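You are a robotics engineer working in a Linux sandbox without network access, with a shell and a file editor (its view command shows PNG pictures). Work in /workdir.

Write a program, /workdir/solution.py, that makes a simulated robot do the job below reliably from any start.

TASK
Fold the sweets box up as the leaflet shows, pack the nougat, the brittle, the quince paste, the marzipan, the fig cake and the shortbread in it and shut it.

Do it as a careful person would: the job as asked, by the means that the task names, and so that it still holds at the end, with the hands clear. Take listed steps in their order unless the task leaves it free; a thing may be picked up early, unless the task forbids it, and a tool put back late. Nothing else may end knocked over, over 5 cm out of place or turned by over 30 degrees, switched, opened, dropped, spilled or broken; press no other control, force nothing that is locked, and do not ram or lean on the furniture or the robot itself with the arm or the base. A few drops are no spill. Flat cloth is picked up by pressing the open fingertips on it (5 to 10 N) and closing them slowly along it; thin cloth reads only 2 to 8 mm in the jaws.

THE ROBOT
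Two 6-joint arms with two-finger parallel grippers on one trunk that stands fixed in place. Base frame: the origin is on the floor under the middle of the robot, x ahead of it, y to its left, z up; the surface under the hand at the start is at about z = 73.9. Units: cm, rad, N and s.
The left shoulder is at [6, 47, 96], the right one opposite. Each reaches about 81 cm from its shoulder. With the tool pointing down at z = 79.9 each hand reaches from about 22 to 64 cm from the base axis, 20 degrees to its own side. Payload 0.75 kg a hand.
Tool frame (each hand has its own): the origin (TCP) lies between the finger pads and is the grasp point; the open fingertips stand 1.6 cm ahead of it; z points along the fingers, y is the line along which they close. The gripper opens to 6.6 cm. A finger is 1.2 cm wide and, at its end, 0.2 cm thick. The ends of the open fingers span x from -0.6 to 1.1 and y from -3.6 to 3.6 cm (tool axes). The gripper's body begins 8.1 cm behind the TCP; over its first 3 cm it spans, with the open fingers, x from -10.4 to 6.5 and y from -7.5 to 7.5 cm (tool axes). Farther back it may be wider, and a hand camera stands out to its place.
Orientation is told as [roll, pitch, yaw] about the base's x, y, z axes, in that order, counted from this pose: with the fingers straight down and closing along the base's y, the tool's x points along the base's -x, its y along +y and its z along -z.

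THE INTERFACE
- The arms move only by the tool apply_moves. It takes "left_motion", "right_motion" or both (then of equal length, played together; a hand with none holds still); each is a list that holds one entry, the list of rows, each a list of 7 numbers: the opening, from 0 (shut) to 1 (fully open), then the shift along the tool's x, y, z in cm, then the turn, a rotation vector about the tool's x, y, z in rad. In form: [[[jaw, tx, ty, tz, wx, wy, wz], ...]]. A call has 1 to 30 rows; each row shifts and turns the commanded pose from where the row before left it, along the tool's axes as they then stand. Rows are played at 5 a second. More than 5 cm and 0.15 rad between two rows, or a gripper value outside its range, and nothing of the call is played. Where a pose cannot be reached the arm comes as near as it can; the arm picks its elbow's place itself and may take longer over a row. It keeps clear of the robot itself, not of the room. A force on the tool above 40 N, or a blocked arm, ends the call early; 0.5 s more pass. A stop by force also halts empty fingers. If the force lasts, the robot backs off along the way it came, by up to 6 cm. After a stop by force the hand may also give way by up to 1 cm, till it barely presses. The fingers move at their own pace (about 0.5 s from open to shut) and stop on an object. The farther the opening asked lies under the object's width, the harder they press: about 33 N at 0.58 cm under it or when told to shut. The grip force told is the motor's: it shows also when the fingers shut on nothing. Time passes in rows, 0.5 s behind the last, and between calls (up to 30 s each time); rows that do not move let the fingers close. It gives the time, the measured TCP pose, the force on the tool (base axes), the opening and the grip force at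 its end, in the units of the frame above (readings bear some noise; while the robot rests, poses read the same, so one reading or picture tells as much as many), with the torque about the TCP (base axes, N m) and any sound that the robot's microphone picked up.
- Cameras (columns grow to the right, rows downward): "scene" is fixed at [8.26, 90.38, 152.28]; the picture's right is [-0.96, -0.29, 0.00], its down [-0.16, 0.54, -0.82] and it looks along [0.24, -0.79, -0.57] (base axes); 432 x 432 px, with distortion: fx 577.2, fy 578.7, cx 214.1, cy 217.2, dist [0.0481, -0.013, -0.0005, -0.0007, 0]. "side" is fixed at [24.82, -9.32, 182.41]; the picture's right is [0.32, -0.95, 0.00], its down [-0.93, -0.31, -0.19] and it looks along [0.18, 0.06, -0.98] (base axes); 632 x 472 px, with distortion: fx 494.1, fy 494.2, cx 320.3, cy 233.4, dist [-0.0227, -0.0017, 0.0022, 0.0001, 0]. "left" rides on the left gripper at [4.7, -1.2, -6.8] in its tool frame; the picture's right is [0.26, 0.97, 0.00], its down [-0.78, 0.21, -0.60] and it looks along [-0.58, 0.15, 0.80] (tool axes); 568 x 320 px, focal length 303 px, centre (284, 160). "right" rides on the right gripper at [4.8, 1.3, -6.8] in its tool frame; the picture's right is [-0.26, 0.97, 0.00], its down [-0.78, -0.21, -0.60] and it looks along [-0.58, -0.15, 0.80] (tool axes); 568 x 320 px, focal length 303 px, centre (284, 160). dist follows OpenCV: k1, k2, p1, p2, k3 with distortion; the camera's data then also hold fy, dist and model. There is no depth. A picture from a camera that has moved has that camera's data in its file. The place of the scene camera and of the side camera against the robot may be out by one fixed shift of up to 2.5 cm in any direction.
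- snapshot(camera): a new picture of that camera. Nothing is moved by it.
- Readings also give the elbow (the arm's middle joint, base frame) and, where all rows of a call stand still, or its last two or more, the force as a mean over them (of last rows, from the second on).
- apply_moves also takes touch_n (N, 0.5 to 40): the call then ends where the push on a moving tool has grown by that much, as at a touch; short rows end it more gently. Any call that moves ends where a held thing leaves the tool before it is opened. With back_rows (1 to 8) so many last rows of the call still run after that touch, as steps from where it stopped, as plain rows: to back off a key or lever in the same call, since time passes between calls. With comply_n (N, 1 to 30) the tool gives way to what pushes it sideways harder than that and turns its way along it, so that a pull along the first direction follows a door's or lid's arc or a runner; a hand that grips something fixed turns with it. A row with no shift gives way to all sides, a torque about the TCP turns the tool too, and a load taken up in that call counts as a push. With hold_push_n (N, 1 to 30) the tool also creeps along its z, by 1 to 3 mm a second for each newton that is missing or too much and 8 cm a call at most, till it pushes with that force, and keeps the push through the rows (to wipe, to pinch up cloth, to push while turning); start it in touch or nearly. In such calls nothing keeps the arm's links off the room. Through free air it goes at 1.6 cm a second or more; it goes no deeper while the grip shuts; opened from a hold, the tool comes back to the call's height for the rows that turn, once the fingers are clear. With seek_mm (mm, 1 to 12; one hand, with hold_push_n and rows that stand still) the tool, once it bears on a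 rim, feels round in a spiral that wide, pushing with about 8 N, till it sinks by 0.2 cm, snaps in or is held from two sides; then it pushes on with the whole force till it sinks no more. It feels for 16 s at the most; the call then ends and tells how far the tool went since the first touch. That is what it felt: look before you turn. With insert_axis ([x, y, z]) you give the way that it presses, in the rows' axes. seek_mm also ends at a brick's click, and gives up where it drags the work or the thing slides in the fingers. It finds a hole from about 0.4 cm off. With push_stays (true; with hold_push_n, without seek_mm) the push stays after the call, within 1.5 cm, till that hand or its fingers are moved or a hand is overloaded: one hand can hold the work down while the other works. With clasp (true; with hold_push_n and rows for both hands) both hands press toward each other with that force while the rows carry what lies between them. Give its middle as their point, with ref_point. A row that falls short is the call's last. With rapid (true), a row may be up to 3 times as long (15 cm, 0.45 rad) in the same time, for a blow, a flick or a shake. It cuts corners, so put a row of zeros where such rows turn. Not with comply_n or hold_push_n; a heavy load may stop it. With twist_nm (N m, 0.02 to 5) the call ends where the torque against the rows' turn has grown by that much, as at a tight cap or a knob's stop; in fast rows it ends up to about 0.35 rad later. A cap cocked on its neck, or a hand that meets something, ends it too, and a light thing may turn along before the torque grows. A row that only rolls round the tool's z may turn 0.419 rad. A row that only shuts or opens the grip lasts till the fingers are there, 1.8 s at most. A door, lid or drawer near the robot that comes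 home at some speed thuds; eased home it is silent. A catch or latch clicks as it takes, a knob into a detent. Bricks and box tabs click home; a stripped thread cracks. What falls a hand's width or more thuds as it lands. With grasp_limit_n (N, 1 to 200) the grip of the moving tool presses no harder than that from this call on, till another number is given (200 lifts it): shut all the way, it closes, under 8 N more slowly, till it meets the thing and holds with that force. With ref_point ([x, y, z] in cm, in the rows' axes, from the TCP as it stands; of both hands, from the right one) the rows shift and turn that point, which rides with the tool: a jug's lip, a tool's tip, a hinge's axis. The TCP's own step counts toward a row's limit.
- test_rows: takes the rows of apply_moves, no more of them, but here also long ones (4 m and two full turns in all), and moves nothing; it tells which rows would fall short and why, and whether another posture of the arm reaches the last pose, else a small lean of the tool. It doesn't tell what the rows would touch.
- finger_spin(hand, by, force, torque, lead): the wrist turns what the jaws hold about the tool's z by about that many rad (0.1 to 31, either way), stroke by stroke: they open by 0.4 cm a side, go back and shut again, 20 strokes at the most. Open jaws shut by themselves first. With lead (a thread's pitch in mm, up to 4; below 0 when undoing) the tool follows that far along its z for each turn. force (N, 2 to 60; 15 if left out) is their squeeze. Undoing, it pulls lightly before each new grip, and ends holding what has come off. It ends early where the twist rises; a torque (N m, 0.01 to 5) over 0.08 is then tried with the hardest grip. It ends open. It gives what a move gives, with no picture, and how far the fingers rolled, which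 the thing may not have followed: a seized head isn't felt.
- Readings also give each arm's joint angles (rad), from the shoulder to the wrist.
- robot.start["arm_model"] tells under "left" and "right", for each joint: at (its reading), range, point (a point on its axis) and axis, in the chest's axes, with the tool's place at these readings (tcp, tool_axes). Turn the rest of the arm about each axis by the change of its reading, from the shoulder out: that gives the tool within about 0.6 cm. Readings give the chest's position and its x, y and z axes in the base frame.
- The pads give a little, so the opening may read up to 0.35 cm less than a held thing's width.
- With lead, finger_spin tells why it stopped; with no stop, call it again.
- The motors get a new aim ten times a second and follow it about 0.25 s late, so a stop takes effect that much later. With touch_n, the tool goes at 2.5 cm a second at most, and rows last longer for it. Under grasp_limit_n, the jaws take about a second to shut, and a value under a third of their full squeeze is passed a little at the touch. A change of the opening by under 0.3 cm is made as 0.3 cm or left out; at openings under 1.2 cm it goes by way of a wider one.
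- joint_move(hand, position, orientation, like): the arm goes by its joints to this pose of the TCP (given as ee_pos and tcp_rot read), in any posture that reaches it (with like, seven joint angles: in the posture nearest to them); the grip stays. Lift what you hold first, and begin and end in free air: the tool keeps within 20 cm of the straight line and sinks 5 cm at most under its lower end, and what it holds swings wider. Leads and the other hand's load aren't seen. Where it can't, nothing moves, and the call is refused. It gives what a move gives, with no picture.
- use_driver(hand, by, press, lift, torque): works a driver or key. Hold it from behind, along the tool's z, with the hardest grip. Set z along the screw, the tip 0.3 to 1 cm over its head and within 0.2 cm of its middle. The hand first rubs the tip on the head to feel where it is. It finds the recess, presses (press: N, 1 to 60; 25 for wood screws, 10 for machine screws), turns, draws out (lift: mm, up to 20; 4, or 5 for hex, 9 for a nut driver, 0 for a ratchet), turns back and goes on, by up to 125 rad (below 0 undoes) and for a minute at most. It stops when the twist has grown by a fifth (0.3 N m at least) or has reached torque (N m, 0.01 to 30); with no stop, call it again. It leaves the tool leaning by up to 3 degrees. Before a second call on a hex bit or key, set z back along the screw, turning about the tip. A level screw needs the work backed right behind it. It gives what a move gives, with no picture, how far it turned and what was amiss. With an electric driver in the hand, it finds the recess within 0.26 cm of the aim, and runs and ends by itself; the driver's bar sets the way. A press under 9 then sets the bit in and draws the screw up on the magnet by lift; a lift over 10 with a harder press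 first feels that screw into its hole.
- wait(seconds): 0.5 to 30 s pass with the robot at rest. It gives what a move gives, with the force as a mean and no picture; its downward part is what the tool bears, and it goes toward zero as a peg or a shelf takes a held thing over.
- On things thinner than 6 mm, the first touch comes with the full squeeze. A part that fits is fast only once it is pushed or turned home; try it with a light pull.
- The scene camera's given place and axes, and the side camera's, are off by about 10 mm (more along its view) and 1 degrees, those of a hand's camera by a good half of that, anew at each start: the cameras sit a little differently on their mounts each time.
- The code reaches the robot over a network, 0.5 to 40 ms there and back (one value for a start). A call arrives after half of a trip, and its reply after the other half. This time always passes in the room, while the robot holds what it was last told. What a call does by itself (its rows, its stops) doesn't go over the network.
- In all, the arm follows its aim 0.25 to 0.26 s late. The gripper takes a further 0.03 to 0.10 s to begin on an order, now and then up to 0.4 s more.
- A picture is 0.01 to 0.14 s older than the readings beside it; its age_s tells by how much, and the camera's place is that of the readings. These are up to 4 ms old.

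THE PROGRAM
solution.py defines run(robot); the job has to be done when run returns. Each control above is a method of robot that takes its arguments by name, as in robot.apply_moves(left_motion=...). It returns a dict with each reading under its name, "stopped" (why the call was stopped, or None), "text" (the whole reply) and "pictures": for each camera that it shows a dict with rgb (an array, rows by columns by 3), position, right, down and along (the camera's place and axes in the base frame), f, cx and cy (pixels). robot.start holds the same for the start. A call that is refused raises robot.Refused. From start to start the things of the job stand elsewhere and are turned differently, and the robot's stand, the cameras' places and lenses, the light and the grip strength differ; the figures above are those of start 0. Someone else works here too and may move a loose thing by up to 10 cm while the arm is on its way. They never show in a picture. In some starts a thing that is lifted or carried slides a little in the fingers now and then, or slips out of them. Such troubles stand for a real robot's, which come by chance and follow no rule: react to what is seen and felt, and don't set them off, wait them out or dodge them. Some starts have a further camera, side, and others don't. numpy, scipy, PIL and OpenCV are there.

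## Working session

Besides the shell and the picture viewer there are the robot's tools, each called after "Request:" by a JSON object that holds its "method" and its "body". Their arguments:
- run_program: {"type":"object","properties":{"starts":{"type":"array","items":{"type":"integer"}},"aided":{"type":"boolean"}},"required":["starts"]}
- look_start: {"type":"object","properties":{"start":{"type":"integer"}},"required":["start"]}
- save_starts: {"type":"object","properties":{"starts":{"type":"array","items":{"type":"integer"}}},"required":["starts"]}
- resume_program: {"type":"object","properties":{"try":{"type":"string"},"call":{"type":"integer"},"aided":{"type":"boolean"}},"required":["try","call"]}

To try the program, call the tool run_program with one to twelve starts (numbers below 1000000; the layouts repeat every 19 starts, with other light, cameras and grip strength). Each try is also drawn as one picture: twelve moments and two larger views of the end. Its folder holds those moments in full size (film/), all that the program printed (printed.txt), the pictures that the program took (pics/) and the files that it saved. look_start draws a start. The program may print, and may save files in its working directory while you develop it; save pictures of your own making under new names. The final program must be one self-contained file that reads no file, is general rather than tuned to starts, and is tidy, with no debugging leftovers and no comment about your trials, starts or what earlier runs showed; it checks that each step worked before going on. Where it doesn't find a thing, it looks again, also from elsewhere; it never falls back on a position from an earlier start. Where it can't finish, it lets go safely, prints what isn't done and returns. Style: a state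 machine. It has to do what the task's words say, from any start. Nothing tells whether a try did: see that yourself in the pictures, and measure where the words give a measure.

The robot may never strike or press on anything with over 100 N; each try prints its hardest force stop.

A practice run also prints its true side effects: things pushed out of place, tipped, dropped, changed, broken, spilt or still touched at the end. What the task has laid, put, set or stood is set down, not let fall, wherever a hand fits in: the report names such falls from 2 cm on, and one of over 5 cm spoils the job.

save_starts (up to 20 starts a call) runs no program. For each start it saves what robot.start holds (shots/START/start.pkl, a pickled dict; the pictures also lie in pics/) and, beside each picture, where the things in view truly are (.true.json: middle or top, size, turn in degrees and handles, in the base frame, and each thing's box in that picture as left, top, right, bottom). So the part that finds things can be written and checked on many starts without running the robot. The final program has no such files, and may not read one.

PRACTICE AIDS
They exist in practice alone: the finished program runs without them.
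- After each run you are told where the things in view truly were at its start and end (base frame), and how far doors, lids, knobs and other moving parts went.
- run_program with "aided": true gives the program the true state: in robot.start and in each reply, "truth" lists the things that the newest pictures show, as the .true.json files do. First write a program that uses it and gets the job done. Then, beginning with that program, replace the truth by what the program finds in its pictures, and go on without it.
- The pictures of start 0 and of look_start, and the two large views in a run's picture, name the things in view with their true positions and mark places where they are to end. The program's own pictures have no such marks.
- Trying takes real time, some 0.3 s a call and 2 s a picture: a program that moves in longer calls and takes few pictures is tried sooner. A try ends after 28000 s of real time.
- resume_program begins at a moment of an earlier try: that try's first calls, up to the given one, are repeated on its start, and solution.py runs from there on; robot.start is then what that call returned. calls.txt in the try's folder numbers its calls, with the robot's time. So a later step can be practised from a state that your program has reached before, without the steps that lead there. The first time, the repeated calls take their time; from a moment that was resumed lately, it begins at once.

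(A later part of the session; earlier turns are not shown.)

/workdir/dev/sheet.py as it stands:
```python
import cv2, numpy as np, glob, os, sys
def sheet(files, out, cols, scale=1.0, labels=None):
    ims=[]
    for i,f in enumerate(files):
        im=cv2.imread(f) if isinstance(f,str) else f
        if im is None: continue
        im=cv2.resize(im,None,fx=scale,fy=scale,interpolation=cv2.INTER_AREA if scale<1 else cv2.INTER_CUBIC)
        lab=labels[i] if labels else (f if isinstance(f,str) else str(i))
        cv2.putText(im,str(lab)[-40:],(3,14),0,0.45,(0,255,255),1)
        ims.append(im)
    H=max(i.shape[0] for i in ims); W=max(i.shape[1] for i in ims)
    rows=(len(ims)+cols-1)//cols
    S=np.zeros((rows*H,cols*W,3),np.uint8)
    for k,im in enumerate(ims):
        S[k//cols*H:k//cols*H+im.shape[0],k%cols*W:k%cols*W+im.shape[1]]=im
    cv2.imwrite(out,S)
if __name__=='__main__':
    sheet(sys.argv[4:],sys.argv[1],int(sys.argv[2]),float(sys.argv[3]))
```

View /workdir/view/a.png

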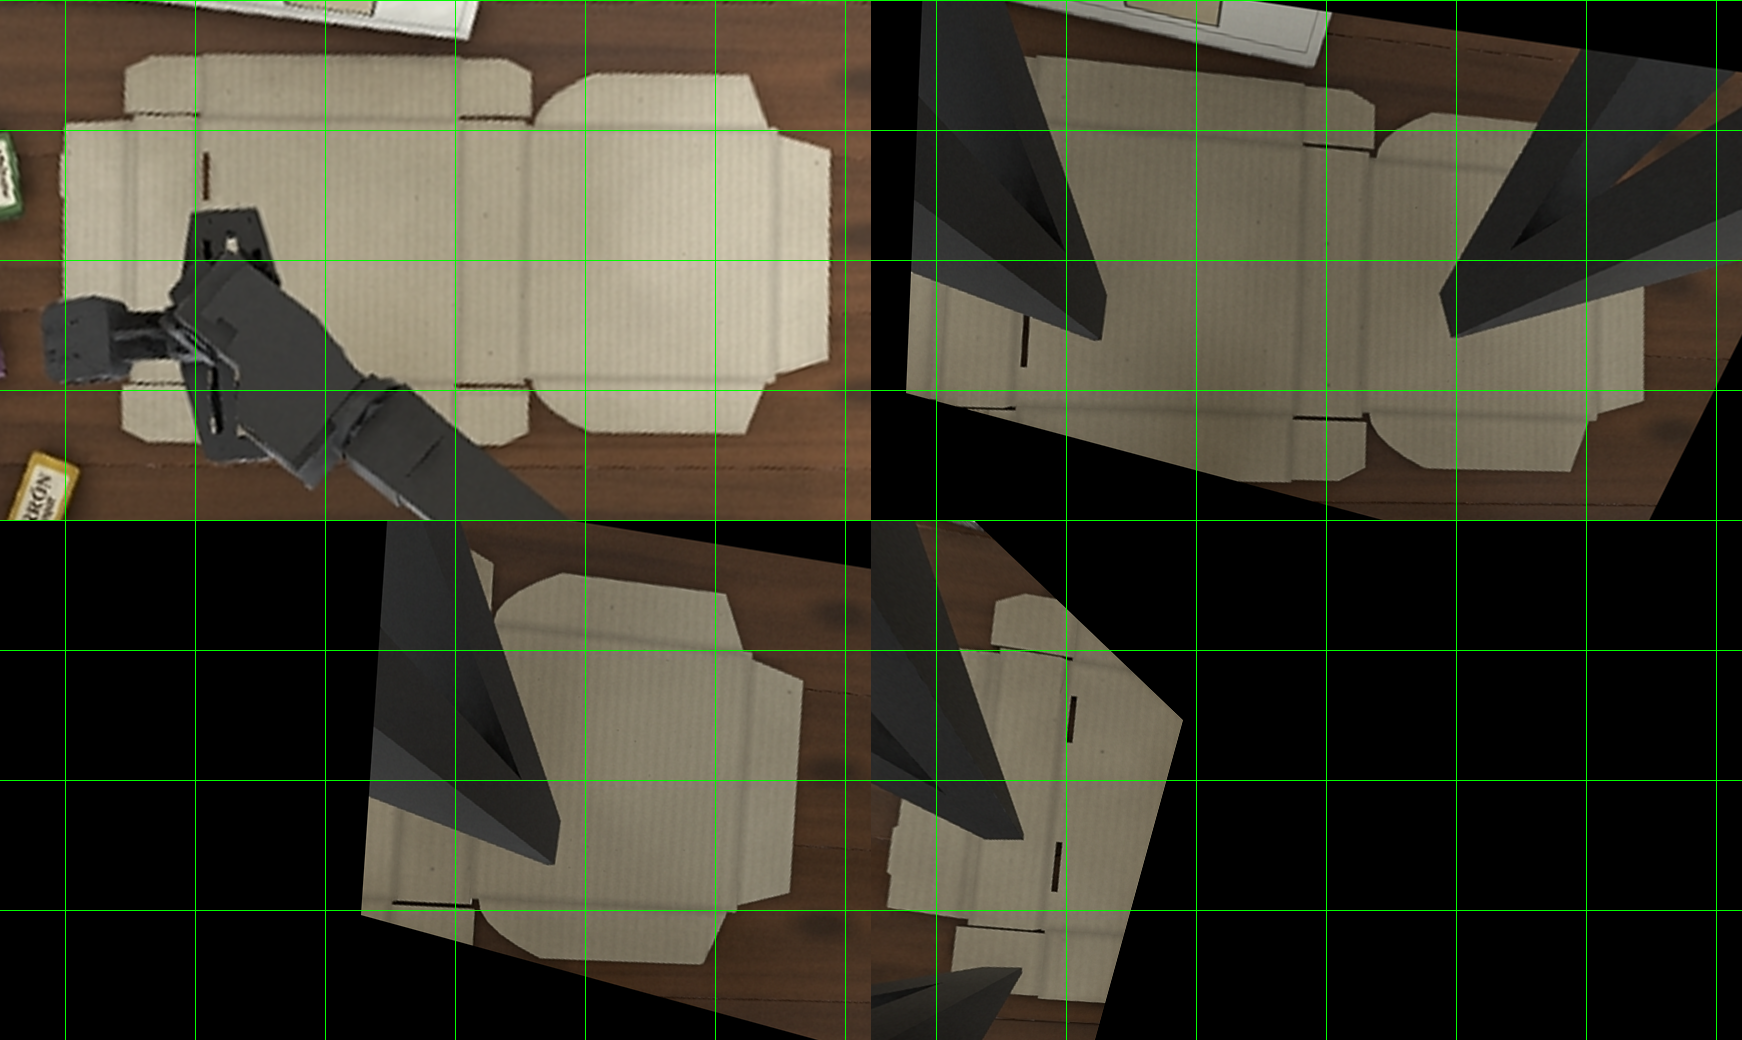

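```bash
cd /workdir
cat > dev/core0.py <<'E'
import numpy as np, time, pickle
from scipy.spatial.transform import Rotation as Rot
np.set_printoptions(precision=2,suppress=True,linewidth=200)
R0=np.diag([-1.,1,-1]); A=np.array; rad=np.radians
def Rof(rpy): return Rot.from_euler('xyz',rpy).as_matrix()@R0
def rv(w): return Rot.from_rotvec(w).as_matrix()
def lg(R): return Rot.from_matrix(R).as_rotvec()
def unit(v): v=A(v,float); return v/np.linalg.norm(v)
def frame(z,y):
    z=unit(z); y=A(y,float); y=unit(y-z*(y@z)); return np.column_stack([np.cross(y,z),y,z])
def Rz(a): return rv([0,0,a])
class Bot:
    def __init__(s,robot):
        s.r=robot; s.last=robot.start; s.jaw={h:robot.start[h+'_opening']/6.6 for h in('left','right')}
        s.jaw={h:min(1,max(0,v)) for h,v in s.jaw.items()}
        s.cmd={h:s.pose(h) for h in('left','right')}; s.log=[]
    def pose(s,h): return A(s.last[h+'_ee_pos'],float),Rof(s.last[h+'_tcp_rot'])
    def force(s,h): return A(s.last[h+'_force'])
    def rows(s,h,way,step,turn):
        p0,Ra=s.cmd[h]; out=[]
        for w_ in way:
            p,R=A(w_[0],float),w_[1]
            if len(w_)>2: s.jaw[h]=w_[2]
            w=lg(Ra.T@R); n=int(max(1,np.ceil(np.linalg.norm(p-p0)/step-1e-6),np.ceil(np.linalg.norm(w)/turn-1e-6)))
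            for i in range(n):
                out.append([float(x) for x in [s.jaw[h],*(Ra.T@(p-p0)/n),*(w/n)]]); Ra=Ra@rv(w/n)
            p0,Ra=p,R
        s.cmd[h]=(p0,Ra); return out
    def path(s,h,way,step=3,turn=0.14,tag='',**k):
        rows=s.rows(h,way,step,turn)
        for i in range(0,len(rows),30):
            s.last=r=s.r.apply_moves(**{h+'_motion':[rows[i:i+30]]},**k)
            if r['stopped']: break
        p,R=s.pose(h)
        print(f"{r['time_s']:6.1f} {tag} {h[0]} cmd",s.cmd[h][0],'err',p-s.cmd[h][0],np.degrees(lg(R@s.cmd[h][1].T)).round(1),'F',s.force(h),'jaw',r[h+'_opening'],r['stopped'] or '',[l for l in r['text'].split('\n') if not l.startswith(('left','right','chest','time_s'))] or '')
        if r['stopped'] or 'hold_push_n' in k: s.cmd[h]=s.pose(h)
        return r
    def go(s,h,p,R=None,jaw=None,**k):
        return s.path(h,[(p,s.cmd[h][1] if R is None else R,s.jaw[h] if jaw is None else jaw)],**k)
    def by(s,h,d,**k): return s.go(h,s.cmd[h][0]+A(d),**k)
    def settle(s,h,p,R,n=2,tol=0.15):
        for i in range(n):
            q,Q=s.pose(h); e=A(p)-q; w=lg(R@Q.T)
            if np.linalg.norm(e)<tol and np.linalg.norm(w)<0.01: break
            s.go(h,s.cmd[h][0]+e,rv(w)@s.cmd[h][1],tag='settle')
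    def snap(s,c,tag='',show=True):
        r=s.r.snapshot(camera=c); s.truth={t['name']:t for t in r.get('truth',[])}
        s.log.append(dict(tag=tag,cam=c,pic=r['pictures'][c],read={k:v for k,v in s.last.items() if k not in('pictures','text')},truth=s.truth))
        if show:
            b=s.truth.get('sweets box',{})
            print('   snap',c,tag,b.get('centre'),b.get('yaw'),b.get('tilt'),{''.join(w[0] for w in n.split()[2:]):t['now'] for n,t in s.truth.items() if abs(t.get('now',0))>0.5})
        return r['pictures'][c]
    def save(s): pickle.dump(s.log,open('log.pkl','wb'))
def tcp(tip,R,y=0): return A(tip,float)-R@A([0,y,1.6])
E
cat > solution.py <<'E'
import sys; sys.path.insert(0,'/workdir/dev')
from core0 import *
def run(robot):
    b=Bot(robot)
    c=A([41.2,-15.1,73.9])
    # left holds floor
    az=unit([35,-55,0]); t=rad(32)
    RL=frame(az*np.sin(t)+A([0,0,-np.cos(t)]),np.cross([0,0,1],az))
    RR=Rz(rad(-90))@R0
    b.go('right',tcp(c+[-16.5,-6,12],RR),RR)
    for j in (1,0.7,0.4,0.0):
        b.go('right',b.cmd['right'][0],jaw=j); b.snap('right','jaw')
    b.go('left',tcp(c+[3,6,10],RL),RL)
    b.go('left',tcp(c+[3,6,2],RL),RL); b.snap('left')
    for i in range(8):
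        b.by('left',[0,0,-0.5])
    b.snap('left')
    RR=rv([0,rad(-15),0])@RR
    b.go('right',tcp(c+[-16.5,-5,2],RR),RR); b.snap('right')
    for i in range(6):
        b.by('right',[0,0,-0.5])
    b.snap('right'); b.snap('scene')
    b.by('right',[0,0,0.5])
    for i in range(5):
        b.by('right',[0.5,0,0]); b.snap('right')
    for i in range(6):
        b.by('right',[0.2,0,0.5]); b.snap('right')
    b.snap('side'); b.snap('scene')
    b.save()
E
```

```text
(no output)
```

Request:
{"method": "run_program", "body": {"starts": [17], "aided": true}}

```text
start 17: the program ran to its end; ended at 32 s after 56 calls; force stops 0; side effects: sweets box is still touched; picture: runs/003_start17/film.png
truly, at the start (base frame, cm): sweets box middle [41.2, -15.1, 74.0], turned -179.0 degrees; nougat middle [28.4, 10.8, 74.8], turned 5.0 degrees; sweets box inside top [41.2, -15.3, 74.2], turned -179.0 degrees; brittle middle [29.3, 21.3, 74.8], turned -24.0 degrees; quince paste middle [39.0, 9.9, 74.8], turned -4.0 degrees; marzipan middle [40.4, 23.0, 74.8], turned -30.0 degrees; fig cake middle [56.7, 9.2, 74.8], turned 20.0 degrees; shortbread middle [48.5, 11.5, 74.8], turned 36.0 degrees; sweets box inner wall middle [40.9, 3.0, 74.0], turned to 0.0 degrees (shut 90.0, open 0.0); sweets box right side middle [28.6, -15.4, 74.0], turned to 0.0 degrees (shut 90.0, open 0.0); sweets box wall top middle [40.9, 0.3, 74.0], turned to -0.0 degrees (shut 90.0, open 0.0); sweets box right front ear middle [28.4, -2.6, 74.0], turned to -0.0 degrees (shut 90.0, open 0.0); sweets box front wall middle [41.0, -2.5, 74.0], turned to -0.0 degrees (shut 90.0, open 0.0); sweets box right back ear middle [28.8, -27.9, 74.0], turned to 0.0 degrees (shut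 90.0, open 0.0); sweets box back wall middle [41.4, -27.8, 74.0], turned to -0.0 degrees (shut 90.0, open 0.0); sweets box left side middle [53.8, -14.9, 74.0], turned to 0.0 degrees (shut 90.0, open 0.0)
truly, at the end (base frame, cm): sweets box middle [42.0, -16.4, 74.0], turned -180.0 degrees; nougat middle [28.4, 10.8, 74.8], turned 5.0 degrees; sweets box inside top [42.0, -16.5, 74.2], turned -180.0 degrees; brittle middle [29.3, 21.3, 74.8], turned -24.0 degrees; quince paste middle [39.0, 9.9, 74.8], turned -4.0 degrees; marzipan middle [40.4, 23.0, 74.8], turned -30.0 degrees; fig cake middle [56.7, 9.2, 74.8], turned 20.0 degrees; shortbread middle [48.5, 11.5, 74.8], turned 36.0 degrees; sweets box front wall middle [42.0, -3.8, 74.1], turned to 0.0 degrees (shut 90.0, open 0.0); sweets box right side middle [29.4, -16.4, 74.1], turned to 0.0 degrees (shut 90.0, open 0.0); sweets box wall top middle [42.0, -1.0, 74.1], turned to -0.0 degrees (shut 90.0, open 0.0); sweets box left front ear middle [54.6, -3.6, 74.1], turned to 0.0 degrees (shut 90.0, open 0.0); sweets box inner wall middle [41.9, 1.8, 74.1], turned to -0.0 degrees (shut 90.0, open 0.0); sweets box right back ear middle [29.5, -29.0, 74.1], turned to 0.0 degrees (shut 90.0, open 0.0); sweets box left side middle [54.6, -16.3, 74.1], turned to 0.0 degrees (shut 90.0, open 0.0); sweets box right front ear middle [29.4, -3.7, 74.1], turned to 0.0 degrees (shut 90.0, open 0.0)
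truly, parts that move: sweets box inner wall turns from 90 (shut) to 0 (open) degrees: 0 at the start, 0 to 0 on the way, -0 at the end; sweets box right side turns from 90 (shut) to 0 (open) degrees: 0 at the start, 0 to 0 on the way, 0 at the end; sweets box wall top turns from 90 (shut) to 0 (open) degrees: -0 at the start, -0 to -0 on the way, -0 at the end; sweets box right front ear turns from 90 (shut) to 0 (open) degrees: -0 at the start, -0 to -0 on the way, 0 at the end; sweets box front wall turns from 90 (shut) to 0 (open) degrees: -0 at the start, -0 to -0 on the way, 0 at the end; sweets box right back ear turns from 90 (shut) to 0 (open) degrees: 0 at the start, 0 to 0 on the way, 0 at the end; sweets box back wall turns from 90 (shut) to 0 (open) degrees: -0 at the start, -0 to -0 on the way, -0 at the end; sweets box left side turns from 90 (shut) to 0 (open) degrees: 0 at the start, 0 to 0 on the way, 0 at the end
.8 0.1] F [0.9 1.  1.8] jaw 0.0  
  19.4  r cmd [ 24.29 -20.1   76.45] err [0.53 0.25 1.87] [0.5 0.8 0.1] F [0.2 0.6 3.3] jaw 0.0  
  20.1  r cmd [ 24.29 -20.1   75.95] err [0.52 0.23 2.36] [0.5 0.8 0.1] F [0.1 0.6 2.1] jaw 0.0  
  20.9  r cmd [ 24.29 -20.1   75.45] err [0.51 0.22 2.85] [0.4 0.8 0.1] F [-0.2  0.5  2.2] jaw 0.0  
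  21.6  r cmd [ 24.29 -20.1   74.95] err [0.51 0.21 3.34] [0.4 0.8 0.1] F [1.1 1.4 2. ] jaw 0.0  
  22.3  r cmd [ 24.29 -20.1   74.45] err [0.49 0.2  3.84] [0.4 0.8 0.1] F [0.9 0.  1.9] jaw 0.0  
   snap right  [42.0, -16.3, 74.0] -180.0 0 {}
   snap scene  [42.0, -16.3, 74.0] -180.0 0 {}
  23.1  r cmd [ 24.29 -20.1   74.95] err [0.38 0.05 3.33] [ 0.   1.1 -0. ] F [ 0.9  2.  -3.1] jaw 0.0  
  23.9  r cmd [ 24.79 -20.1   74.95] err [ 0.19 -0.2   3.3 ] [-0.2  1.4  0.1] F [-0.4 -1.4 -1. ] jaw 0.0  
   snap right  [42.0, -16.4, 74.0] -180.0 0 {}
  24.7  r cmd [ 25.29 -20.1   74.95] err [ 0.15 -0.11  3.43] [-0.   1.4  0.2] F [-1.8 -1.6 -0.5] jaw 0.0  
   snap right  [42.0, -16.4, 74.0] -180.0 0 {}
  25.4  r cmd [ 25.79 -20.1   74.95] err [ 0.2  -0.03  3.6 ] [0.3 1.2 0.2] F [-1.2 -1.8  1.8] jaw 0.0  
   snap right  [42.0, -16.4, 74.0] -180.0 0 {}
  26.2  r cmd [ 26.29 -20.1   74.95] err [0.19 0.06 3.68] [0.4 1.4 0.3] F [-1.9 -3.   1. ] jaw 0.0  
   snap right  [42.0, -16.4, 74.0] -180.0 0 {}
  27.0  r cmd [ 26.79 -20.1   74.95] err [ 0.14 -0.04  3.64] [0.3 1.5 0.3] F [-2.4 -3.3  1.3] jaw 0.0  
   snap right  [42.0, -16.4, 74.0] -180.0 0 {}
  27.8  r cmd [ 26.99 -20.1   75.45] err [ 0.1  -0.18  3.18] [-0.2  1.8  0.3] F [-1.2 -2.1 -1.9] jaw 0.0  
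   snap right  [42.0, -16.4, 74.0] -180.0 0 {}
  28.6  r cmd [ 27.19 -20.1   75.95] err [ 0.   -0.27  2.86] [-0.7  2.1  0.3] F [-0.4 -0.2 -3.7] jaw 0.0  
   snap right  [42.0, -16.4, 74.0] -180.0 0 {}
  29.3  r cmd [ 27.39 -20.1   76.45] err [ 0.04 -0.2   2.76] [-0.7  2.1  0.3] F [ 0.4  0.  -3.7] jaw 0.0  
   snap right  [42.0, -16.4, 74.0] -180.0 0 {}
  30.1  r cmd [ 27.59 -20.1   76.95] err [ 0.05 -0.28  2.8 ] [-0.7  2.1  0.3] F [-0.4 -0.2 -2.9] jaw 0.0  
   snap right  [42.0, -16.4, 74.0] -180.0 0 {}
  30.9  r cmd [ 27.79 -20.1   77.45] err [ 0.02 -0.27  2.8 ] [-0.7  2.1  0.3] F [ 0.1 -0.7 -3.9] jaw 0.0  
   snap right  [42.0, -16.4, 74.0] -180.0 0 {}
  31.6  r cmd [ 27.99 -20.1   77.95] err [ 0.08 -0.3   2.82] [-0.7  2.1  0.3] F [ 0.  -0.3 -4.1] jaw 0.0  
   snap right  [42.0, -16.4, 74.0] -180.0 0 {}
   snap side  [42.0, -16.4, 74.0] -180.0 0 {}
   snap scene  [42.0, -16.4, 74.0] -180.0 0 {}
```

```bash
cd /workdir; head -28 runs/003_start17/printed.txt | cut -c1-200; ls runs/003_start17/pics | grep png | tr '\n' ' '; python3 dev/sheet.py view/a.png 3 0.9 $(ls runs/003_start17/pics/*.png | sed -n '5p;8p;9p;10p;11p;12p;13p;25p;26p')
```

```text
   3.0  r cmd [ 24.7 -21.1  87.5] err [ 0.16  0.04 -0.07] [-0.5  0.2  0.1] F [ 3.8  3.3 -1. ] jaw 6.59  
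   3.7  r cmd [ 24.7 -21.1  87.5] err [ 0.14  0.02 -0.1 ] [-0.5  0.2  0.1] F [ 2.7  3.9 -1.6] jaw 6.59  
   snap right jaw [41.2, -15.1, 74.0] -179.0 0 {}
   4.7  r cmd [ 24.7 -21.1  87.5] err [ 0.14  0.01 -0.1 ] [-0.4  0.1  0.1] F [ 3.7  4.1 -1.5] jaw 4.61  
   snap right jaw [41.2, -15.1, 74.0] -179.0 0 {}
   5.7  r cmd [ 24.7 -21.1  87.5] err [ 0.13  0.01 -0.11] [-0.3 -0.   0.1] F [ 3.1  3.3 -0.8] jaw 2.59  
   snap right jaw [41.2, -15.1, 74.0] -179.0 0 {}
   6.6  r cmd [ 24.7 -21.1  87.5] err [ 0.12  0.   -0.12] [-0.2 -0.   0.1] F [ 3.4  3.7 -0.5] jaw 0.0  
   snap right jaw [41.2, -15.1, 74.0] -179.0 0 {}
   9.4  l cmd [43.74 -8.38 85.26] err [0.02 0.35 0.07] [ 0.7 -0.   0.3] F [-4.5  5.8  2.2] jaw 6.59  
  10.5  l cmd [43.74 -8.38 77.26] err [0.04 0.16 0.49] [ 0.4 -0.2 -0.1] F [-1.5  2.   1.8] jaw 6.59  
   snap left  [41.2, -15.1, 74.0] -179.0 0 {}
  11.3  l cmd [43.74 -8.38 76.76] err [-0.03  0.24  0.1 ] [0.7 0.  0. ] F [-4.5  6.8  3.1] jaw 6.59  
  12.1  l cmd [43.74 -8.38 76.26] err [0.1  0.11 0.56] [ 0.4 -0.2  0. ] F [-4.9  6.7  5.2] jaw 6.59  
  12.8  l cmd [43.74 -8.38 75.76] err [ 0.22 -0.1   1.02] [-0.1 -0.6 -0. ] F [-4.3  5.3  7.6] jaw 6.59  
  13.5  l cmd [43.74 -8.38 75.26] err [ 0.35 -0.28  1.52] [-0.5 -0.9 -0.1] F [-5.3  7.  10.7] jaw 6.59  
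  14.3  l cmd [43.74 -8.38 74.76] err [ 0.46 -0.42  2.04] [-0.9 -1.2 -0.1] F [-4.7  5.2 13.3] jaw 6.59  
  15.0  l cmd [43.74 -8.38 74.26] err [ 0.56 -0.55  2.52] [-1.3 -1.5 -0.2] F [-6.7  9.3 17.1] jaw 6.59  
  15.8  l cmd [43.74 -8.38 73.76] err [ 0.7  -0.78  3.04] [-1.7 -1.8 -0.1] F [-7.  10.2 20.3] jaw 6.59  
  16.5  l cmd [43.74 -8.38 73.26] err [ 0.81 -0.95  3.52] [-2.1 -2.1 -0.1] F [-8.2 10.3 21.8] jaw 6.59  
   snap left  [41.9, -16.2, 74.0] -180.0 0 {}
  17.9  r cmd [ 24.29 -20.1   77.45] err [0.48 0.22 1.35] [ 0.6  1.  -0.4] F [1.1 0.6 2.8] jaw 0.0  
   snap right  [42.0, -16.3, 74.0] -180.0 0 {}
  18.6  r cmd [ 24.29 -20.1   76.95] err [0.53 0.26 1.39] [0.5 0.8 0.1] F [0.9 1.  1.8] jaw 0.0  
  19.4  r cmd [ 24.29 -20.1   76.45] err [0.53 0.25 1.87] [0.5 0.8 0.1] F [0.2 0.6 3.3] jaw 0.0  
  20.1  r cmd [ 24.29 -20.1   75.95] err [0.52 0.23 2.36] [0.5 0.8 0.1] F [0.1 0.6 2.1] jaw 0.0  
  20.9  r cmd [ 24.29 -20.1   75.45] err [0.51 0.22 2.85] [0.4 0.8 0.1] F [-0.2  0.5  2.2] jaw 0.0  
  21.6  r cmd [ 24.29 -20.1   74.95] err [0.51 0.21 3.34] [0.4 0.8 0.1] F [1.1 1.4 2. ] jaw 0.0  
000_left.png 000_right.png 000_scene.png 000_side.png 003_right.png 005_right.png 008_right.png 010_right.png 013_left.png 024_left.png 026_right.png 034_right.png 035_scene.png 038_right.png 040_right.png 042_right.png 044_right.png 046_right.png 049_right.png 051_right.png 053_right.png 055_right.png 057_right.png 059_right.png 060_side.png 061_scene.png 
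```

View /workdir/view/a.png

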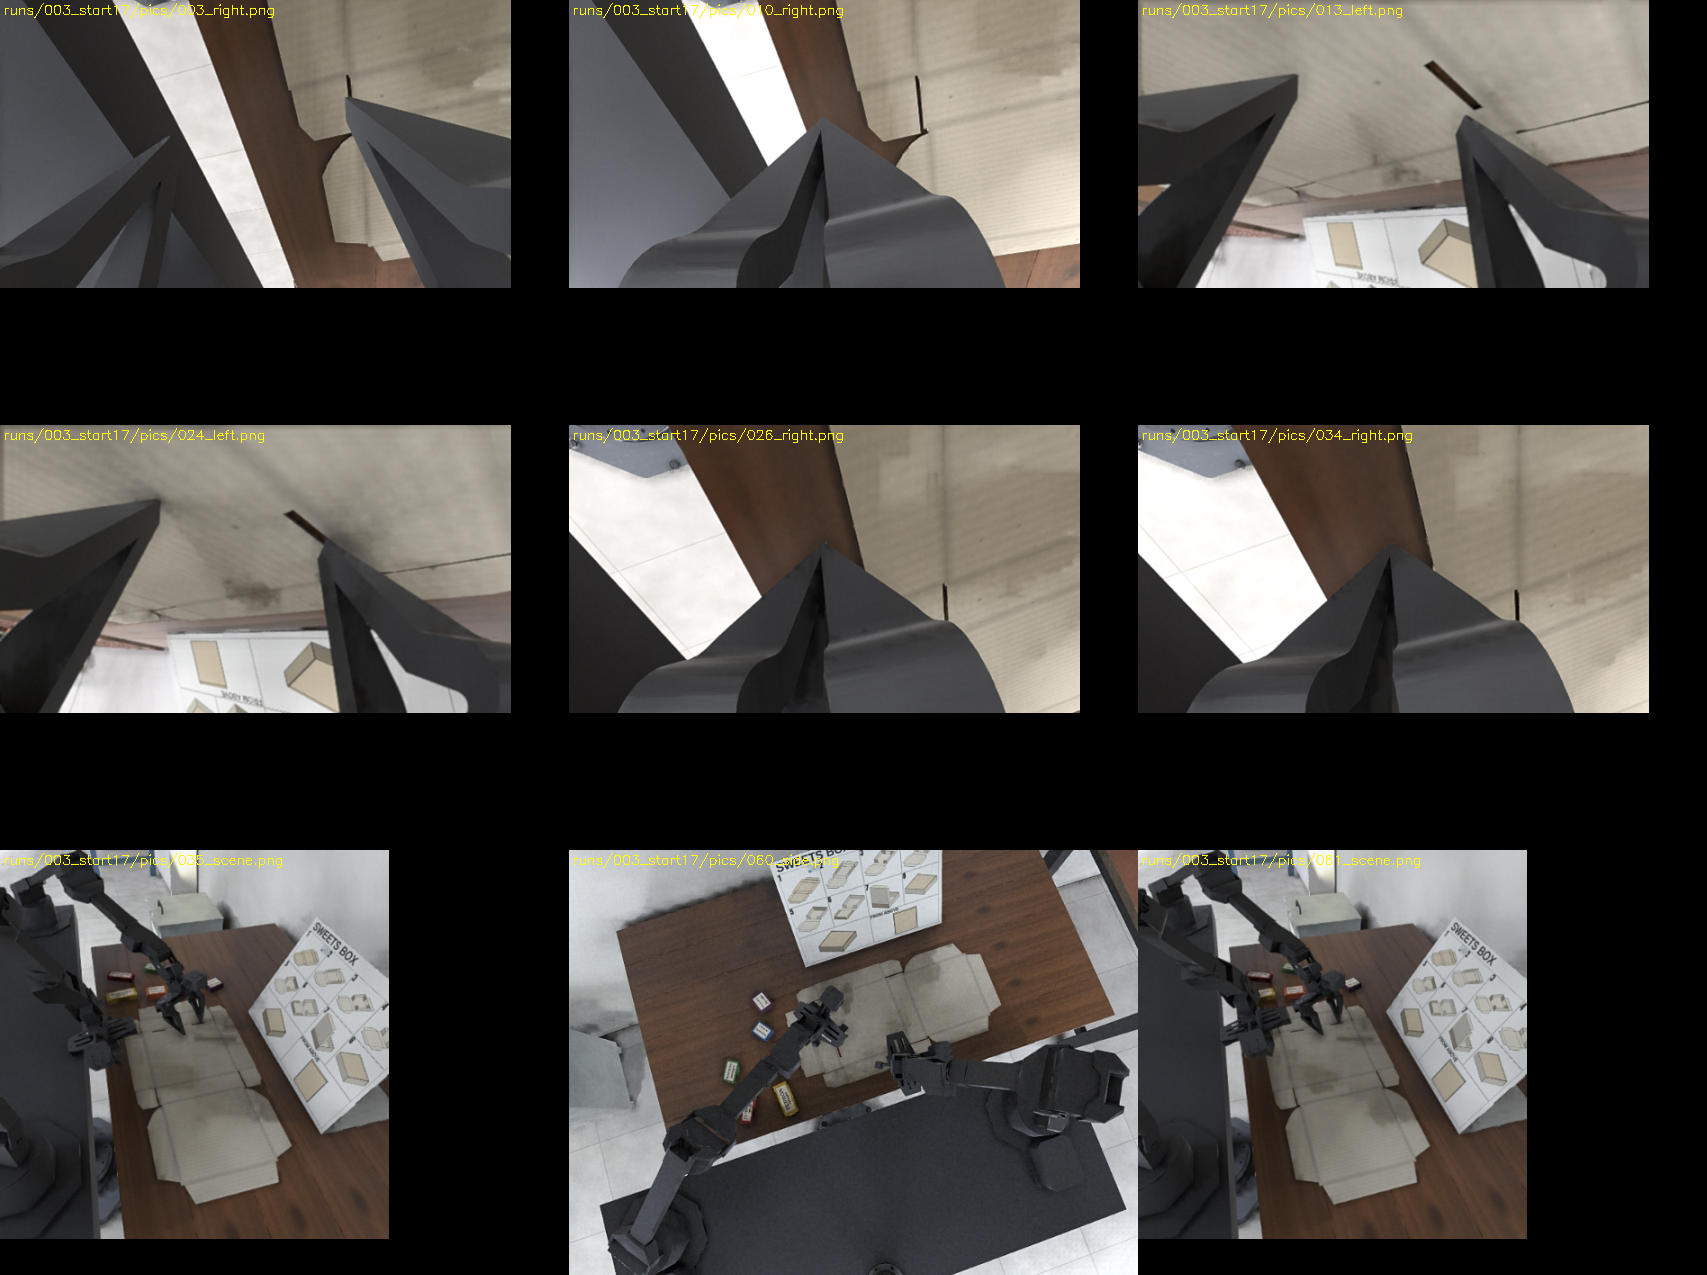

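```bash
cd /workdir; cat >> dev/core0.py <<'E'
IDX=[0,1,3,4,5,6]
class Arm:
    def __init__(s,m,chest=(0,0,96)):
        s.q0=A(m['at'])[IDX]; s.pt=A(m['point'])[IDX]+chest; s.ax=A([unit(a) for a in A(m['axis'])[IDX]]); s.rng=A(m['range'])[IDX]
        s.p0=A(m['tcp'])+chest; U,_,V=np.linalg.svd(A(m['tool_axes']).T); s.R0=U@V
    def fk(s,q):
        R=np.eye(3); t=np.zeros(3); ax=[]; pt=[]
        for a,p,d in zip(s.ax,s.pt,q-s.q0):
            ax.append(R@a); pt.append(R@p+t); Q=rv(a*d); t=t+R@(p-Q@p); R=R@Q
        p=R@s.p0+t; ax=A(ax); pt=A(pt)
        return p,R@s.R0,np.vstack([np.cross(ax,p-pt).T,ax.T]),pt
    def ik(s,p,R,q):
        q=A(q,float)
        for i in range(40):
            a,Q,J,_=s.fk(q); e=np.r_[p-a,20*lg(R@Q.T)]
            if np.linalg.norm(e)<1e-3: break
            J=J*A([1,1,1,20,20,20])[:,None]; d=np.linalg.solve(J.T@J+0.5*np.eye(6),J.T@e)
            q=np.clip(q+d*min(1,0.4/np.abs(d).max()),s.rng[:,0],s.rng[:,1])
        return q,np.linalg.norm(e)
E
python3 - <<'E'
import re
s=open('/workdir/dev/core0.py').read()
s=s.replace("        p,R=s.pose(h)\n        print(","        p,R=s.pose(h); s.calls.append(dict(h=h,tag=tag,cmd=s.cmd[h],read={a:v for a,v in r.items() if a not in('pictures','text')}))\n        print(")
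s=s.replace("s.log=[]","s.log=[]; s.calls=[]")
s=s.replace("pickle.dump(s.log,open('log.pkl','wb'))","pickle.dump(dict(snaps=s.log,calls=s.calls,model=s.r.start.get('arm_model')),open('log.pkl','wb')); print('.'*1500+'\\n'*40)")
open('/workdir/dev/core0.py','w').write(s)
E
cat > solution.py <<'E'
import sys; sys.path.insert(0,'/workdir/dev')
from core0 import *
def run(robot):
    b=Bot(robot)
    c=A([41.2,-15.1,73.9])
    RR=Rz(rad(0))@R0
    b.go('right',tcp(c+[0,-8,2.5],RR),RR); b.snap('right')
    for i in range(6): b.by('right',[0,0,-0.5])
    b.by('right',[4,-1,0],step=1); b.snap('right')
    b.by('right',[0,0,10]); b.snap('side')
    c=A(b.truth['sweets box']['centre']); c[2]=73.9
    az=unit([35,-55,0]); t=rad(30)
    RL=frame(az*np.sin(t)+A([0,0,-np.cos(t)]),np.cross([0,0,1],az))
    RR=rv([0,rad(-15),0])@Rz(rad(-90))@R0
    b.go('right',tcp(c+[-16.5,-4,10],RR),RR,jaw=0)
    b.go('left',tcp(c+[-2,7,10],RL),RL)
    b.go('left',tcp(c+[-2,7,2],RL),RL); b.snap('left')
    for i in range(3): b.by('left',[-0.23,0.3,-1])
    b.snap('left')
    b.go('right',tcp(c+[-16.5,-4,2],RR),RR); b.snap('right')
    for i in range(6):
        b.by('right',[0,0,-0.5])
    b.snap('right')
    for i in range(5):
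        b.by('right',[0.5,0,0]); b.snap('right')
    for i in range(6):
        b.by('right',[0.2,0,0.5]); b.snap('right')
    b.snap('side'); b.snap('scene')
    b.save()
E
```

```text
(no output)
```

Request:
{"method": "run_program", "body": {"starts": [17], "aided": true}}

```text
start 17: the program ran to its end; ended at 34 s after 53 calls; force stops 0; side effects: sweets box is still touched; sweets box front is still touched; picture: runs/004_start17/film.png
truly, at the start (base frame, cm): sweets box middle [41.2, -15.1, 74.0], turned -179.0 degrees; nougat middle [28.4, 10.8, 74.8], turned 5.0 degrees; sweets box inside top [41.2, -15.3, 74.2], turned -179.0 degrees; brittle middle [29.3, 21.3, 74.8], turned -24.0 degrees; quince paste middle [39.0, 9.9, 74.8], turned -4.0 degrees; marzipan middle [40.4, 23.0, 74.8], turned -30.0 degrees; fig cake middle [56.7, 9.2, 74.8], turned 20.0 degrees; shortbread middle [48.5, 11.5, 74.8], turned 36.0 degrees; sweets box inner wall middle [40.9, 3.0, 74.0], turned to 0.0 degrees (shut 90.0, open 0.0); sweets box right side middle [28.6, -15.4, 74.0], turned to 0.0 degrees (shut 90.0, open 0.0); sweets box wall top middle [40.9, 0.3, 74.0], turned to -0.0 degrees (shut 90.0, open 0.0); sweets box right front ear middle [28.4, -2.6, 74.0], turned to -0.0 degrees (shut 90.0, open 0.0); sweets box front wall middle [41.0, -2.5, 74.0], turned to -0.0 degrees (shut 90.0, open 0.0); sweets box right back ear middle [28.8, -27.9, 74.0], turned to 0.0 degrees (shut 90.0, open 0.0); sweets box back wall middle [41.4, -27.8, 74.0], turned to -0.0 degrees (shut 90.0, open 0.0); sweets box left side middle [53.8, -14.9, 74.0], turned to 0.0 degrees (shut 90.0, open 0.0)
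truly, at the end (base frame, cm): sweets box middle [44.7, -15.6, 74.0], turned -178.0 degrees; nougat middle [28.4, 10.8, 74.8], turned 5.0 degrees; sweets box inside top [44.8, -15.7, 74.2], turned -178.0 degrees; brittle middle [29.3, 21.3, 74.8], turned -24.0 degrees; quince paste middle [39.0, 9.9, 74.8], turned -4.0 degrees; marzipan middle [40.4, 23.0, 74.8], turned -30.0 degrees; fig cake middle [56.7, 9.2, 74.8], turned 20.0 degrees; shortbread middle [48.5, 11.5, 74.8], turned 36.0 degrees; sweets box front wall middle [44.3, -2.9, 74.0], turned to -0.0 degrees (shut 90.0, open 0.0); sweets box right side middle [32.1, -16.0, 74.1], turned to 0.7 degrees (shut 90.0, open 0.0); sweets box wall top middle [44.2, -0.1, 74.0], turned to 0.0 degrees (shut 90.0, open 0.0); sweets box inner wall middle [44.1, 2.6, 74.1], turned to 0.0 degrees (shut 90.0, open 0.0); sweets box right back ear middle [32.6, -28.6, 74.1], turned to 0.0 degrees (shut 90.0, open 0.0); sweets box right front ear middle [31.7, -3.3, 74.1], turned to 0.0 degrees (shut 90.0, open 0.0); sweets box left front ear middle [56.9, -2.4, 74.1], turned to 0.0 degrees (shut 90.0, open 0.0); sweets box left side middle [57.4, -15.1, 74.1], turned to 0.0 degrees (shut 90.0, open 0.0)
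truly, parts that move: sweets box inner wall turns from 90 (shut) to 0 (open) degrees: 0 at the start, 0 to 0 on the way, 0 at the end; sweets box right side turns from 90 (shut) to 0 (open) degrees: 0 at the start, 0 to 0.9 on the way, 0.7 at the end; sweets box wall top turns from 90 (shut) to 0 (open) degrees: -0 at the start, -0 to -0 on the way, 0 at the end; sweets box right front ear turns from 90 (shut) to 0 (open) degrees: -0 at the start, -0 to -0 on the way, 0 at the end; sweets box front wall turns from 90 (shut) to 0 (open) degrees: -0 at the start, -0 to -0 on the way, -0 at the end; sweets box right back ear turns from 90 (shut) to 0 (open) degrees: 0 at the start, 0 to 0 on the way, 0 at the end; sweets box back wall turns from 90 (shut) to 0 (open) degrees: -0 at the start, -0 to -0 on the way, 0 at the end; sweets box left side turns from 90 (shut) to 0 (open) degrees: 0 at the start, 0 to 0 on the way, 0 at the end
 [44.7, -15.6, 74.1] -178.0 0 {}
  30.5  r cmd [ 30.19 -19.3   75.45] err [-0.73  0.07  0.  ] [-0.8  1.3  1.4] F [-4.8  0.9 -3.8] jaw 0.0  
   snap right  [44.7, -15.6, 74.1] -178.0 0 {'rs': 0.9}
  31.3  r cmd [ 30.39 -19.3   75.95] err [-0.44 -0.16 -0.13] [-0.8  1.3  0.7] F [-0.2  0.1 -3.8] jaw 0.0  
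   snap right  [44.7, -15.6, 74.0] -178.0 0 {'rs': 0.7}
  32.1  r cmd [ 30.59 -19.3   76.45] err [-0.18 -0.24 -0.06] [-0.7  1.2  0.3] F [-0.7 -0.1 -3.2] jaw 0.0  
   snap right  [44.7, -15.6, 74.0] -178.0 0 {'rs': 0.7}
  32.9  r cmd [ 30.79 -19.3   76.95] err [-0.15 -0.27 -0.08] [-0.7  1.2  0.3] F [ 0.1 -0.4 -4.7] jaw 0.0  
   snap right  [44.7, -15.6, 74.0] -178.0 0 {'rs': 0.7}
  33.6  r cmd [ 30.99 -19.3   77.45] err [-0.1  -0.22 -0.06] [-0.6  1.2  0.3] F [ 0.2 -1.4 -3.1] jaw 0.0  
   snap right  [44.7, -15.6, 74.0] -178.0 0 {'rs': 0.7}
   snap side  [44.7, -15.6, 74.0] -178.0 0 {'rs': 0.7}
   snap scene  [44.7, -15.6, 74.0] -178.0 0 {'rs': 0.7}
............................................................................................................................................................................................................................................................................................................................................................................................................................................................................................................................................................................................................................................................................................................................................................................................................................................................................................................................................................................................................................................................................................................................................................................................................................................................................................................................................................................................................................................................................................................................................................
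```

```bash
cd /workdir; R=$(ls -d runs/* | tail -1); grep -v '^$' $R/printed.txt | grep -v '^\.\.\.' | cut -c1-170
```

```text
   2.8  r cmd [ 41.2 -23.1  78. ] err [0.12 0.3  0.6 ] [ 0.5 -0.4 -0.2] F [1.7 0.2 1.9] jaw 6.59  
   snap right  [41.2, -15.1, 74.0] -179.0 0 {}
   3.5  r cmd [ 41.2 -23.1  77.5] err [0.09 0.3  0.64] [ 0.5 -0.5 -0.1] F [0.9 0.4 2.1] jaw 6.59  
   4.3  r cmd [ 41.2 -23.1  77. ] err [0.06 0.28 0.64] [ 0.5 -0.5 -0.2] F [1.5 0.9 1.6] jaw 6.59  
   5.0  r cmd [ 41.2 -23.1  76.5] err [0.06 0.27 0.55] [ 0.4 -0.4 -0.2] F [0.3 0.5 3.2] jaw 6.59  
   5.8  r cmd [ 41.2 -23.1  76. ] err [0.06 0.26 0.54] [ 0.4 -0.4 -0.2] F [0.4 0.5 2.2] jaw 6.59  
   6.5  r cmd [ 41.2 -23.1  75.5] err [0.04 0.23 0.53] [ 0.4 -0.3 -0.2] F [-0.4  0.   1.1] jaw 6.59  
   7.2  r cmd [ 41.2 -23.1  75. ] err [0.05 0.24 0.77] [ 0.4 -0.3 -0.2] F [-3.1 -2.9  8.2] jaw 6.59  
   8.8  r cmd [ 45.2 -24.1  75. ] err [-0.6   1.08  0.78] [ 0.7 -0.2 -0.3] F [-8.7 -1.3 11.5] jaw 6.59  
   snap right  [44.2, -15.2, 74.0] -179.0 0 {}
  10.2  r cmd [ 45.2 -24.1  85. ] err [-0.47 -0.03 -1.06] [-0.3  1.4 -0.2] F [ 1.   0.2 -3.3] jaw 6.59  
   snap side  [44.2, -15.3, 74.1] -179.0 0 {}
  13.3  r cmd [ 27.29 -19.3   85.45] err [ 0.19  0.09 -0.16] [-0.1 -0.3 -0. ] F [ 1.3  3.6 -2. ] jaw 0.0  
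  16.1  l cmd [41.77 -7.63 85.29] err [-0.14  0.39  0.  ] [0.7 0.  0.4] F [-4.3  5.7  1.7] jaw 6.59  
  17.2  l cmd [41.77 -7.63 77.29] err [ 0.03 -0.13  0.52] [ 0.1 -0.2 -0. ] F [-0.1 -0.5  1.5] jaw 6.59  
   snap left  [44.2, -15.3, 74.1] -179.0 0 {}
  18.0  l cmd [41.54 -7.33 76.29] err [ 0.03 -0.09  0.47] [ 0.2 -0.3 -0.1] F [ 0.7 -1.1  6.2] jaw 6.59  
  18.7  l cmd [41.31 -7.03 75.29] err [ 0.35 -0.53  1.44] [-0.8 -0.9 -0.2] F [-0.2  1.1 12.6] jaw 6.59  
  19.5  l cmd [41.08 -6.73 74.29] err [ 0.61 -0.88  2.44] [-1.5 -1.5 -0.1] F [-1.3  2.7 17.3] jaw 6.59  
   snap left  [44.4, -15.5, 74.0] -179.0 0 {}
  20.6  r cmd [ 27.29 -19.3   77.45] err [0.38 0.26 0.65] [ 0.6 -0.7 -0.2] F [0.4 0.2 1.8] jaw 0.0  
   snap right  [44.4, -15.5, 74.0] -179.0 0 {}
  21.4  r cmd [ 27.29 -19.3   76.95] err [0.37 0.23 0.47] [ 0.4 -0.6 -0. ] F [-0.9  0.1  2.2] jaw 0.0  
  22.2  r cmd [ 27.29 -19.3   76.45] err [0.33 0.25 0.54] [ 0.5 -0.4  0.1] F [-0.6  0.6  2.3] jaw 0.0  
  22.9  r cmd [ 27.29 -19.3   75.95] err [0.28 0.16 0.49] [0.5 0.2 0.1] F [-1.2 -0.1  1.4] jaw 0.0  
  23.6  r cmd [ 27.29 -19.3   75.45] err [0.29 0.16 0.98] [0.5 0.2 0.1] F [-0.9 -1.2  1.9] jaw 0.0  
  24.4  r cmd [ 27.29 -19.3   74.95] err [0.24 0.11 1.03] [0.4 0.4 0.1] F [-0.3 -0.3  1.9] jaw 0.0  
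  25.1  r cmd [ 27.29 -19.3   74.45] err [ 0.25 -0.07  0.98] [0.1 0.7 0.4] F [-2.  -2.2  2. ] jaw 0.0  
   snap right  [44.4, -15.5, 74.0] -179.0 0 {}
  25.9  r cmd [ 27.79 -19.3   74.45] err [ 0.25 -0.04  0.95] [0.2 0.6 0.2] F [-1.6 -2.6  2.7] jaw 0.0  
   snap right  [44.4, -15.5, 74.0] -179.0 0 {}
  26.7  r cmd [ 28.29 -19.3   74.45] err [-0.07  0.08  0.88] [0.1 0.5 0.5] F [-6.8 -5.4  5.8] jaw 0.0  
   snap right  [44.4, -15.5, 74.0] -179.0 0 {}
  27.4  r cmd [ 28.79 -19.3   74.45] err [-0.27  0.2   0.87] [0.2 0.5 0.7] F [-6.7 -4.6  6.8] jaw 0.0  
   snap right  [44.4, -15.5, 74.0] -179.0 0 {}
  28.2  r cmd [ 29.29 -19.3   74.45] err [-0.36  0.33  0.87] [0.2 0.5 0.9] F [-6.4 -3.4  5.6] jaw 0.0  
   snap right  [44.4, -15.5, 74.0] -179.0 0 {}
  29.0  r cmd [ 29.79 -19.3   74.45] err [-0.62  0.31  0.88] [0.1 0.7 1.2] F [-8.4 -4.   5.4] jaw 0.0  
   snap right  [44.5, -15.5, 74.0] -179.0 0 {}
  29.8  r cmd [ 29.99 -19.3   74.95] err [-0.58  0.17  0.43] [-0.2  0.9  1.3] F [-6.1 -2.1 -0.9] jaw 0.0  
   snap right  [44.7, -15.6, 74.1] -178.0 0 {}
  30.5  r cmd [ 30.19 -19.3   75.45] err [-0.73  0.07  0.  ] [-0.8  1.3  1.4] F [-4.8  0.9 -3.8] jaw 0.0  
   snap right  [44.7, -15.6, 74.1] -178.0 0 {'rs': 0.9}
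  31.3  r cmd [ 30.39 -19.3   75.95] err [-0.44 -0.16 -0.13] [-0.8  1.3  0.7] F [-0.2  0.1 -3.8] jaw 0.0  
   snap right  [44.7, -15.6, 74.0] -178.0 0 {'rs': 0.7}
  32.1  r cmd [ 30.59 -19.3   76.45] err [-0.18 -0.24 -0.06] [-0.7  1.2  0.3] F [-0.7 -0.1 -3.2] jaw 0.0  
   snap right  [44.7, -15.6, 74.0] -178.0 0 {'rs': 0.7}
  32.9  r cmd [ 30.79 -19.3   76.95] err [-0.15 -0.27 -0.08] [-0.7  1.2  0.3] F [ 0.1 -0.4 -4.7] jaw 0.0  
   snap right  [44.7, -15.6, 74.0] -178.0 0 {'rs': 0.7}
  33.6  r cmd [ 30.99 -19.3   77.45] err [-0.1  -0.22 -0.06] [-0.6  1.2  0.3] F [ 0.2 -1.4 -3.1] jaw 0.0  
   snap right  [44.7, -15.6, 74.0] -178.0 0 {'rs': 0.7}
   snap side  [44.7, -15.6, 74.0] -178.0 0 {'rs': 0.7}
   snap scene  [44.7, -15.6, 74.0] -178.0 0 {'rs': 0.7}
```

```bash
cd /workdir; sed -i "s/; print('.'\*1500+'\\\\n'\*40)//" dev/core0.py; grep -n "def save" dev/core0.py; python3 - <<'E'
import pickle,cv2,numpy as np,sys
sys.path.insert(0,'dev')
from core0 import *
from sheet import sheet
L=pickle.load(open('runs/003_start17/log.pkl','rb'))
L4=pickle.load(open('runs/004_start17/log.pkl','rb'))['snaps']
ims=[]
for s in L[:4]+[L4[0]]:
    im=(255*(s['pic']['rgb'][:,:,::-1]/255.)**0.6).astype(np.uint8); ims.append(im)
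    p=s['pic'];R=Rof(s['read']['right_tcp_rot']);print(R.T@(p['position']-s['read']['right_ee_pos']),(A([p['right'],p['down'],p['along']])@R).round(3).tolist(),p['f'],p['rgb'].shape)
for k in (5,7,9,11): ims.append(cv2.resize(L4[k]['pic']['rgb'][60:220,150:434,::-1],None,fx=2,fy=2,interpolation=cv2.INTER_CUBIC))
sheet(ims,'view/a.png',3)
E
```

```text
53:    def save(s): pickle.dump(dict(snaps=s.log,calls=s.calls,model=s.r.start.get('arm_model')),open('log.pkl','wb'))
[ 4.7   1.24 -6.86] [[-0.255, 0.967, 0.0], [-0.777, -0.205, -0.596], [-0.576, -0.152, 0.803]] 303.4 (320, 568, 3)
[ 4.71  1.23 -6.86] [[-0.255, 0.967, 0.0], [-0.776, -0.205, -0.596], [-0.576, -0.152, 0.803]] 303.4 (320, 568, 3)
[ 4.72  1.21 -6.87] [[-0.255, 0.967, 0.001], [-0.776, -0.204, -0.596], [-0.576, -0.153, 0.803]] 303.4 (320, 568, 3)
[ 4.73  1.21 -6.87] [[-0.255, 0.967, 0.0], [-0.777, -0.205, -0.596], [-0.576, -0.152, 0.803]] 303.4 (320, 568, 3)
[ 4.81  1.22 -6.84] [[-0.254, 0.967, -0.0], [-0.776, -0.204, -0.597], [-0.577, -0.151, 0.802]] 303.4 (320, 568, 3)
```

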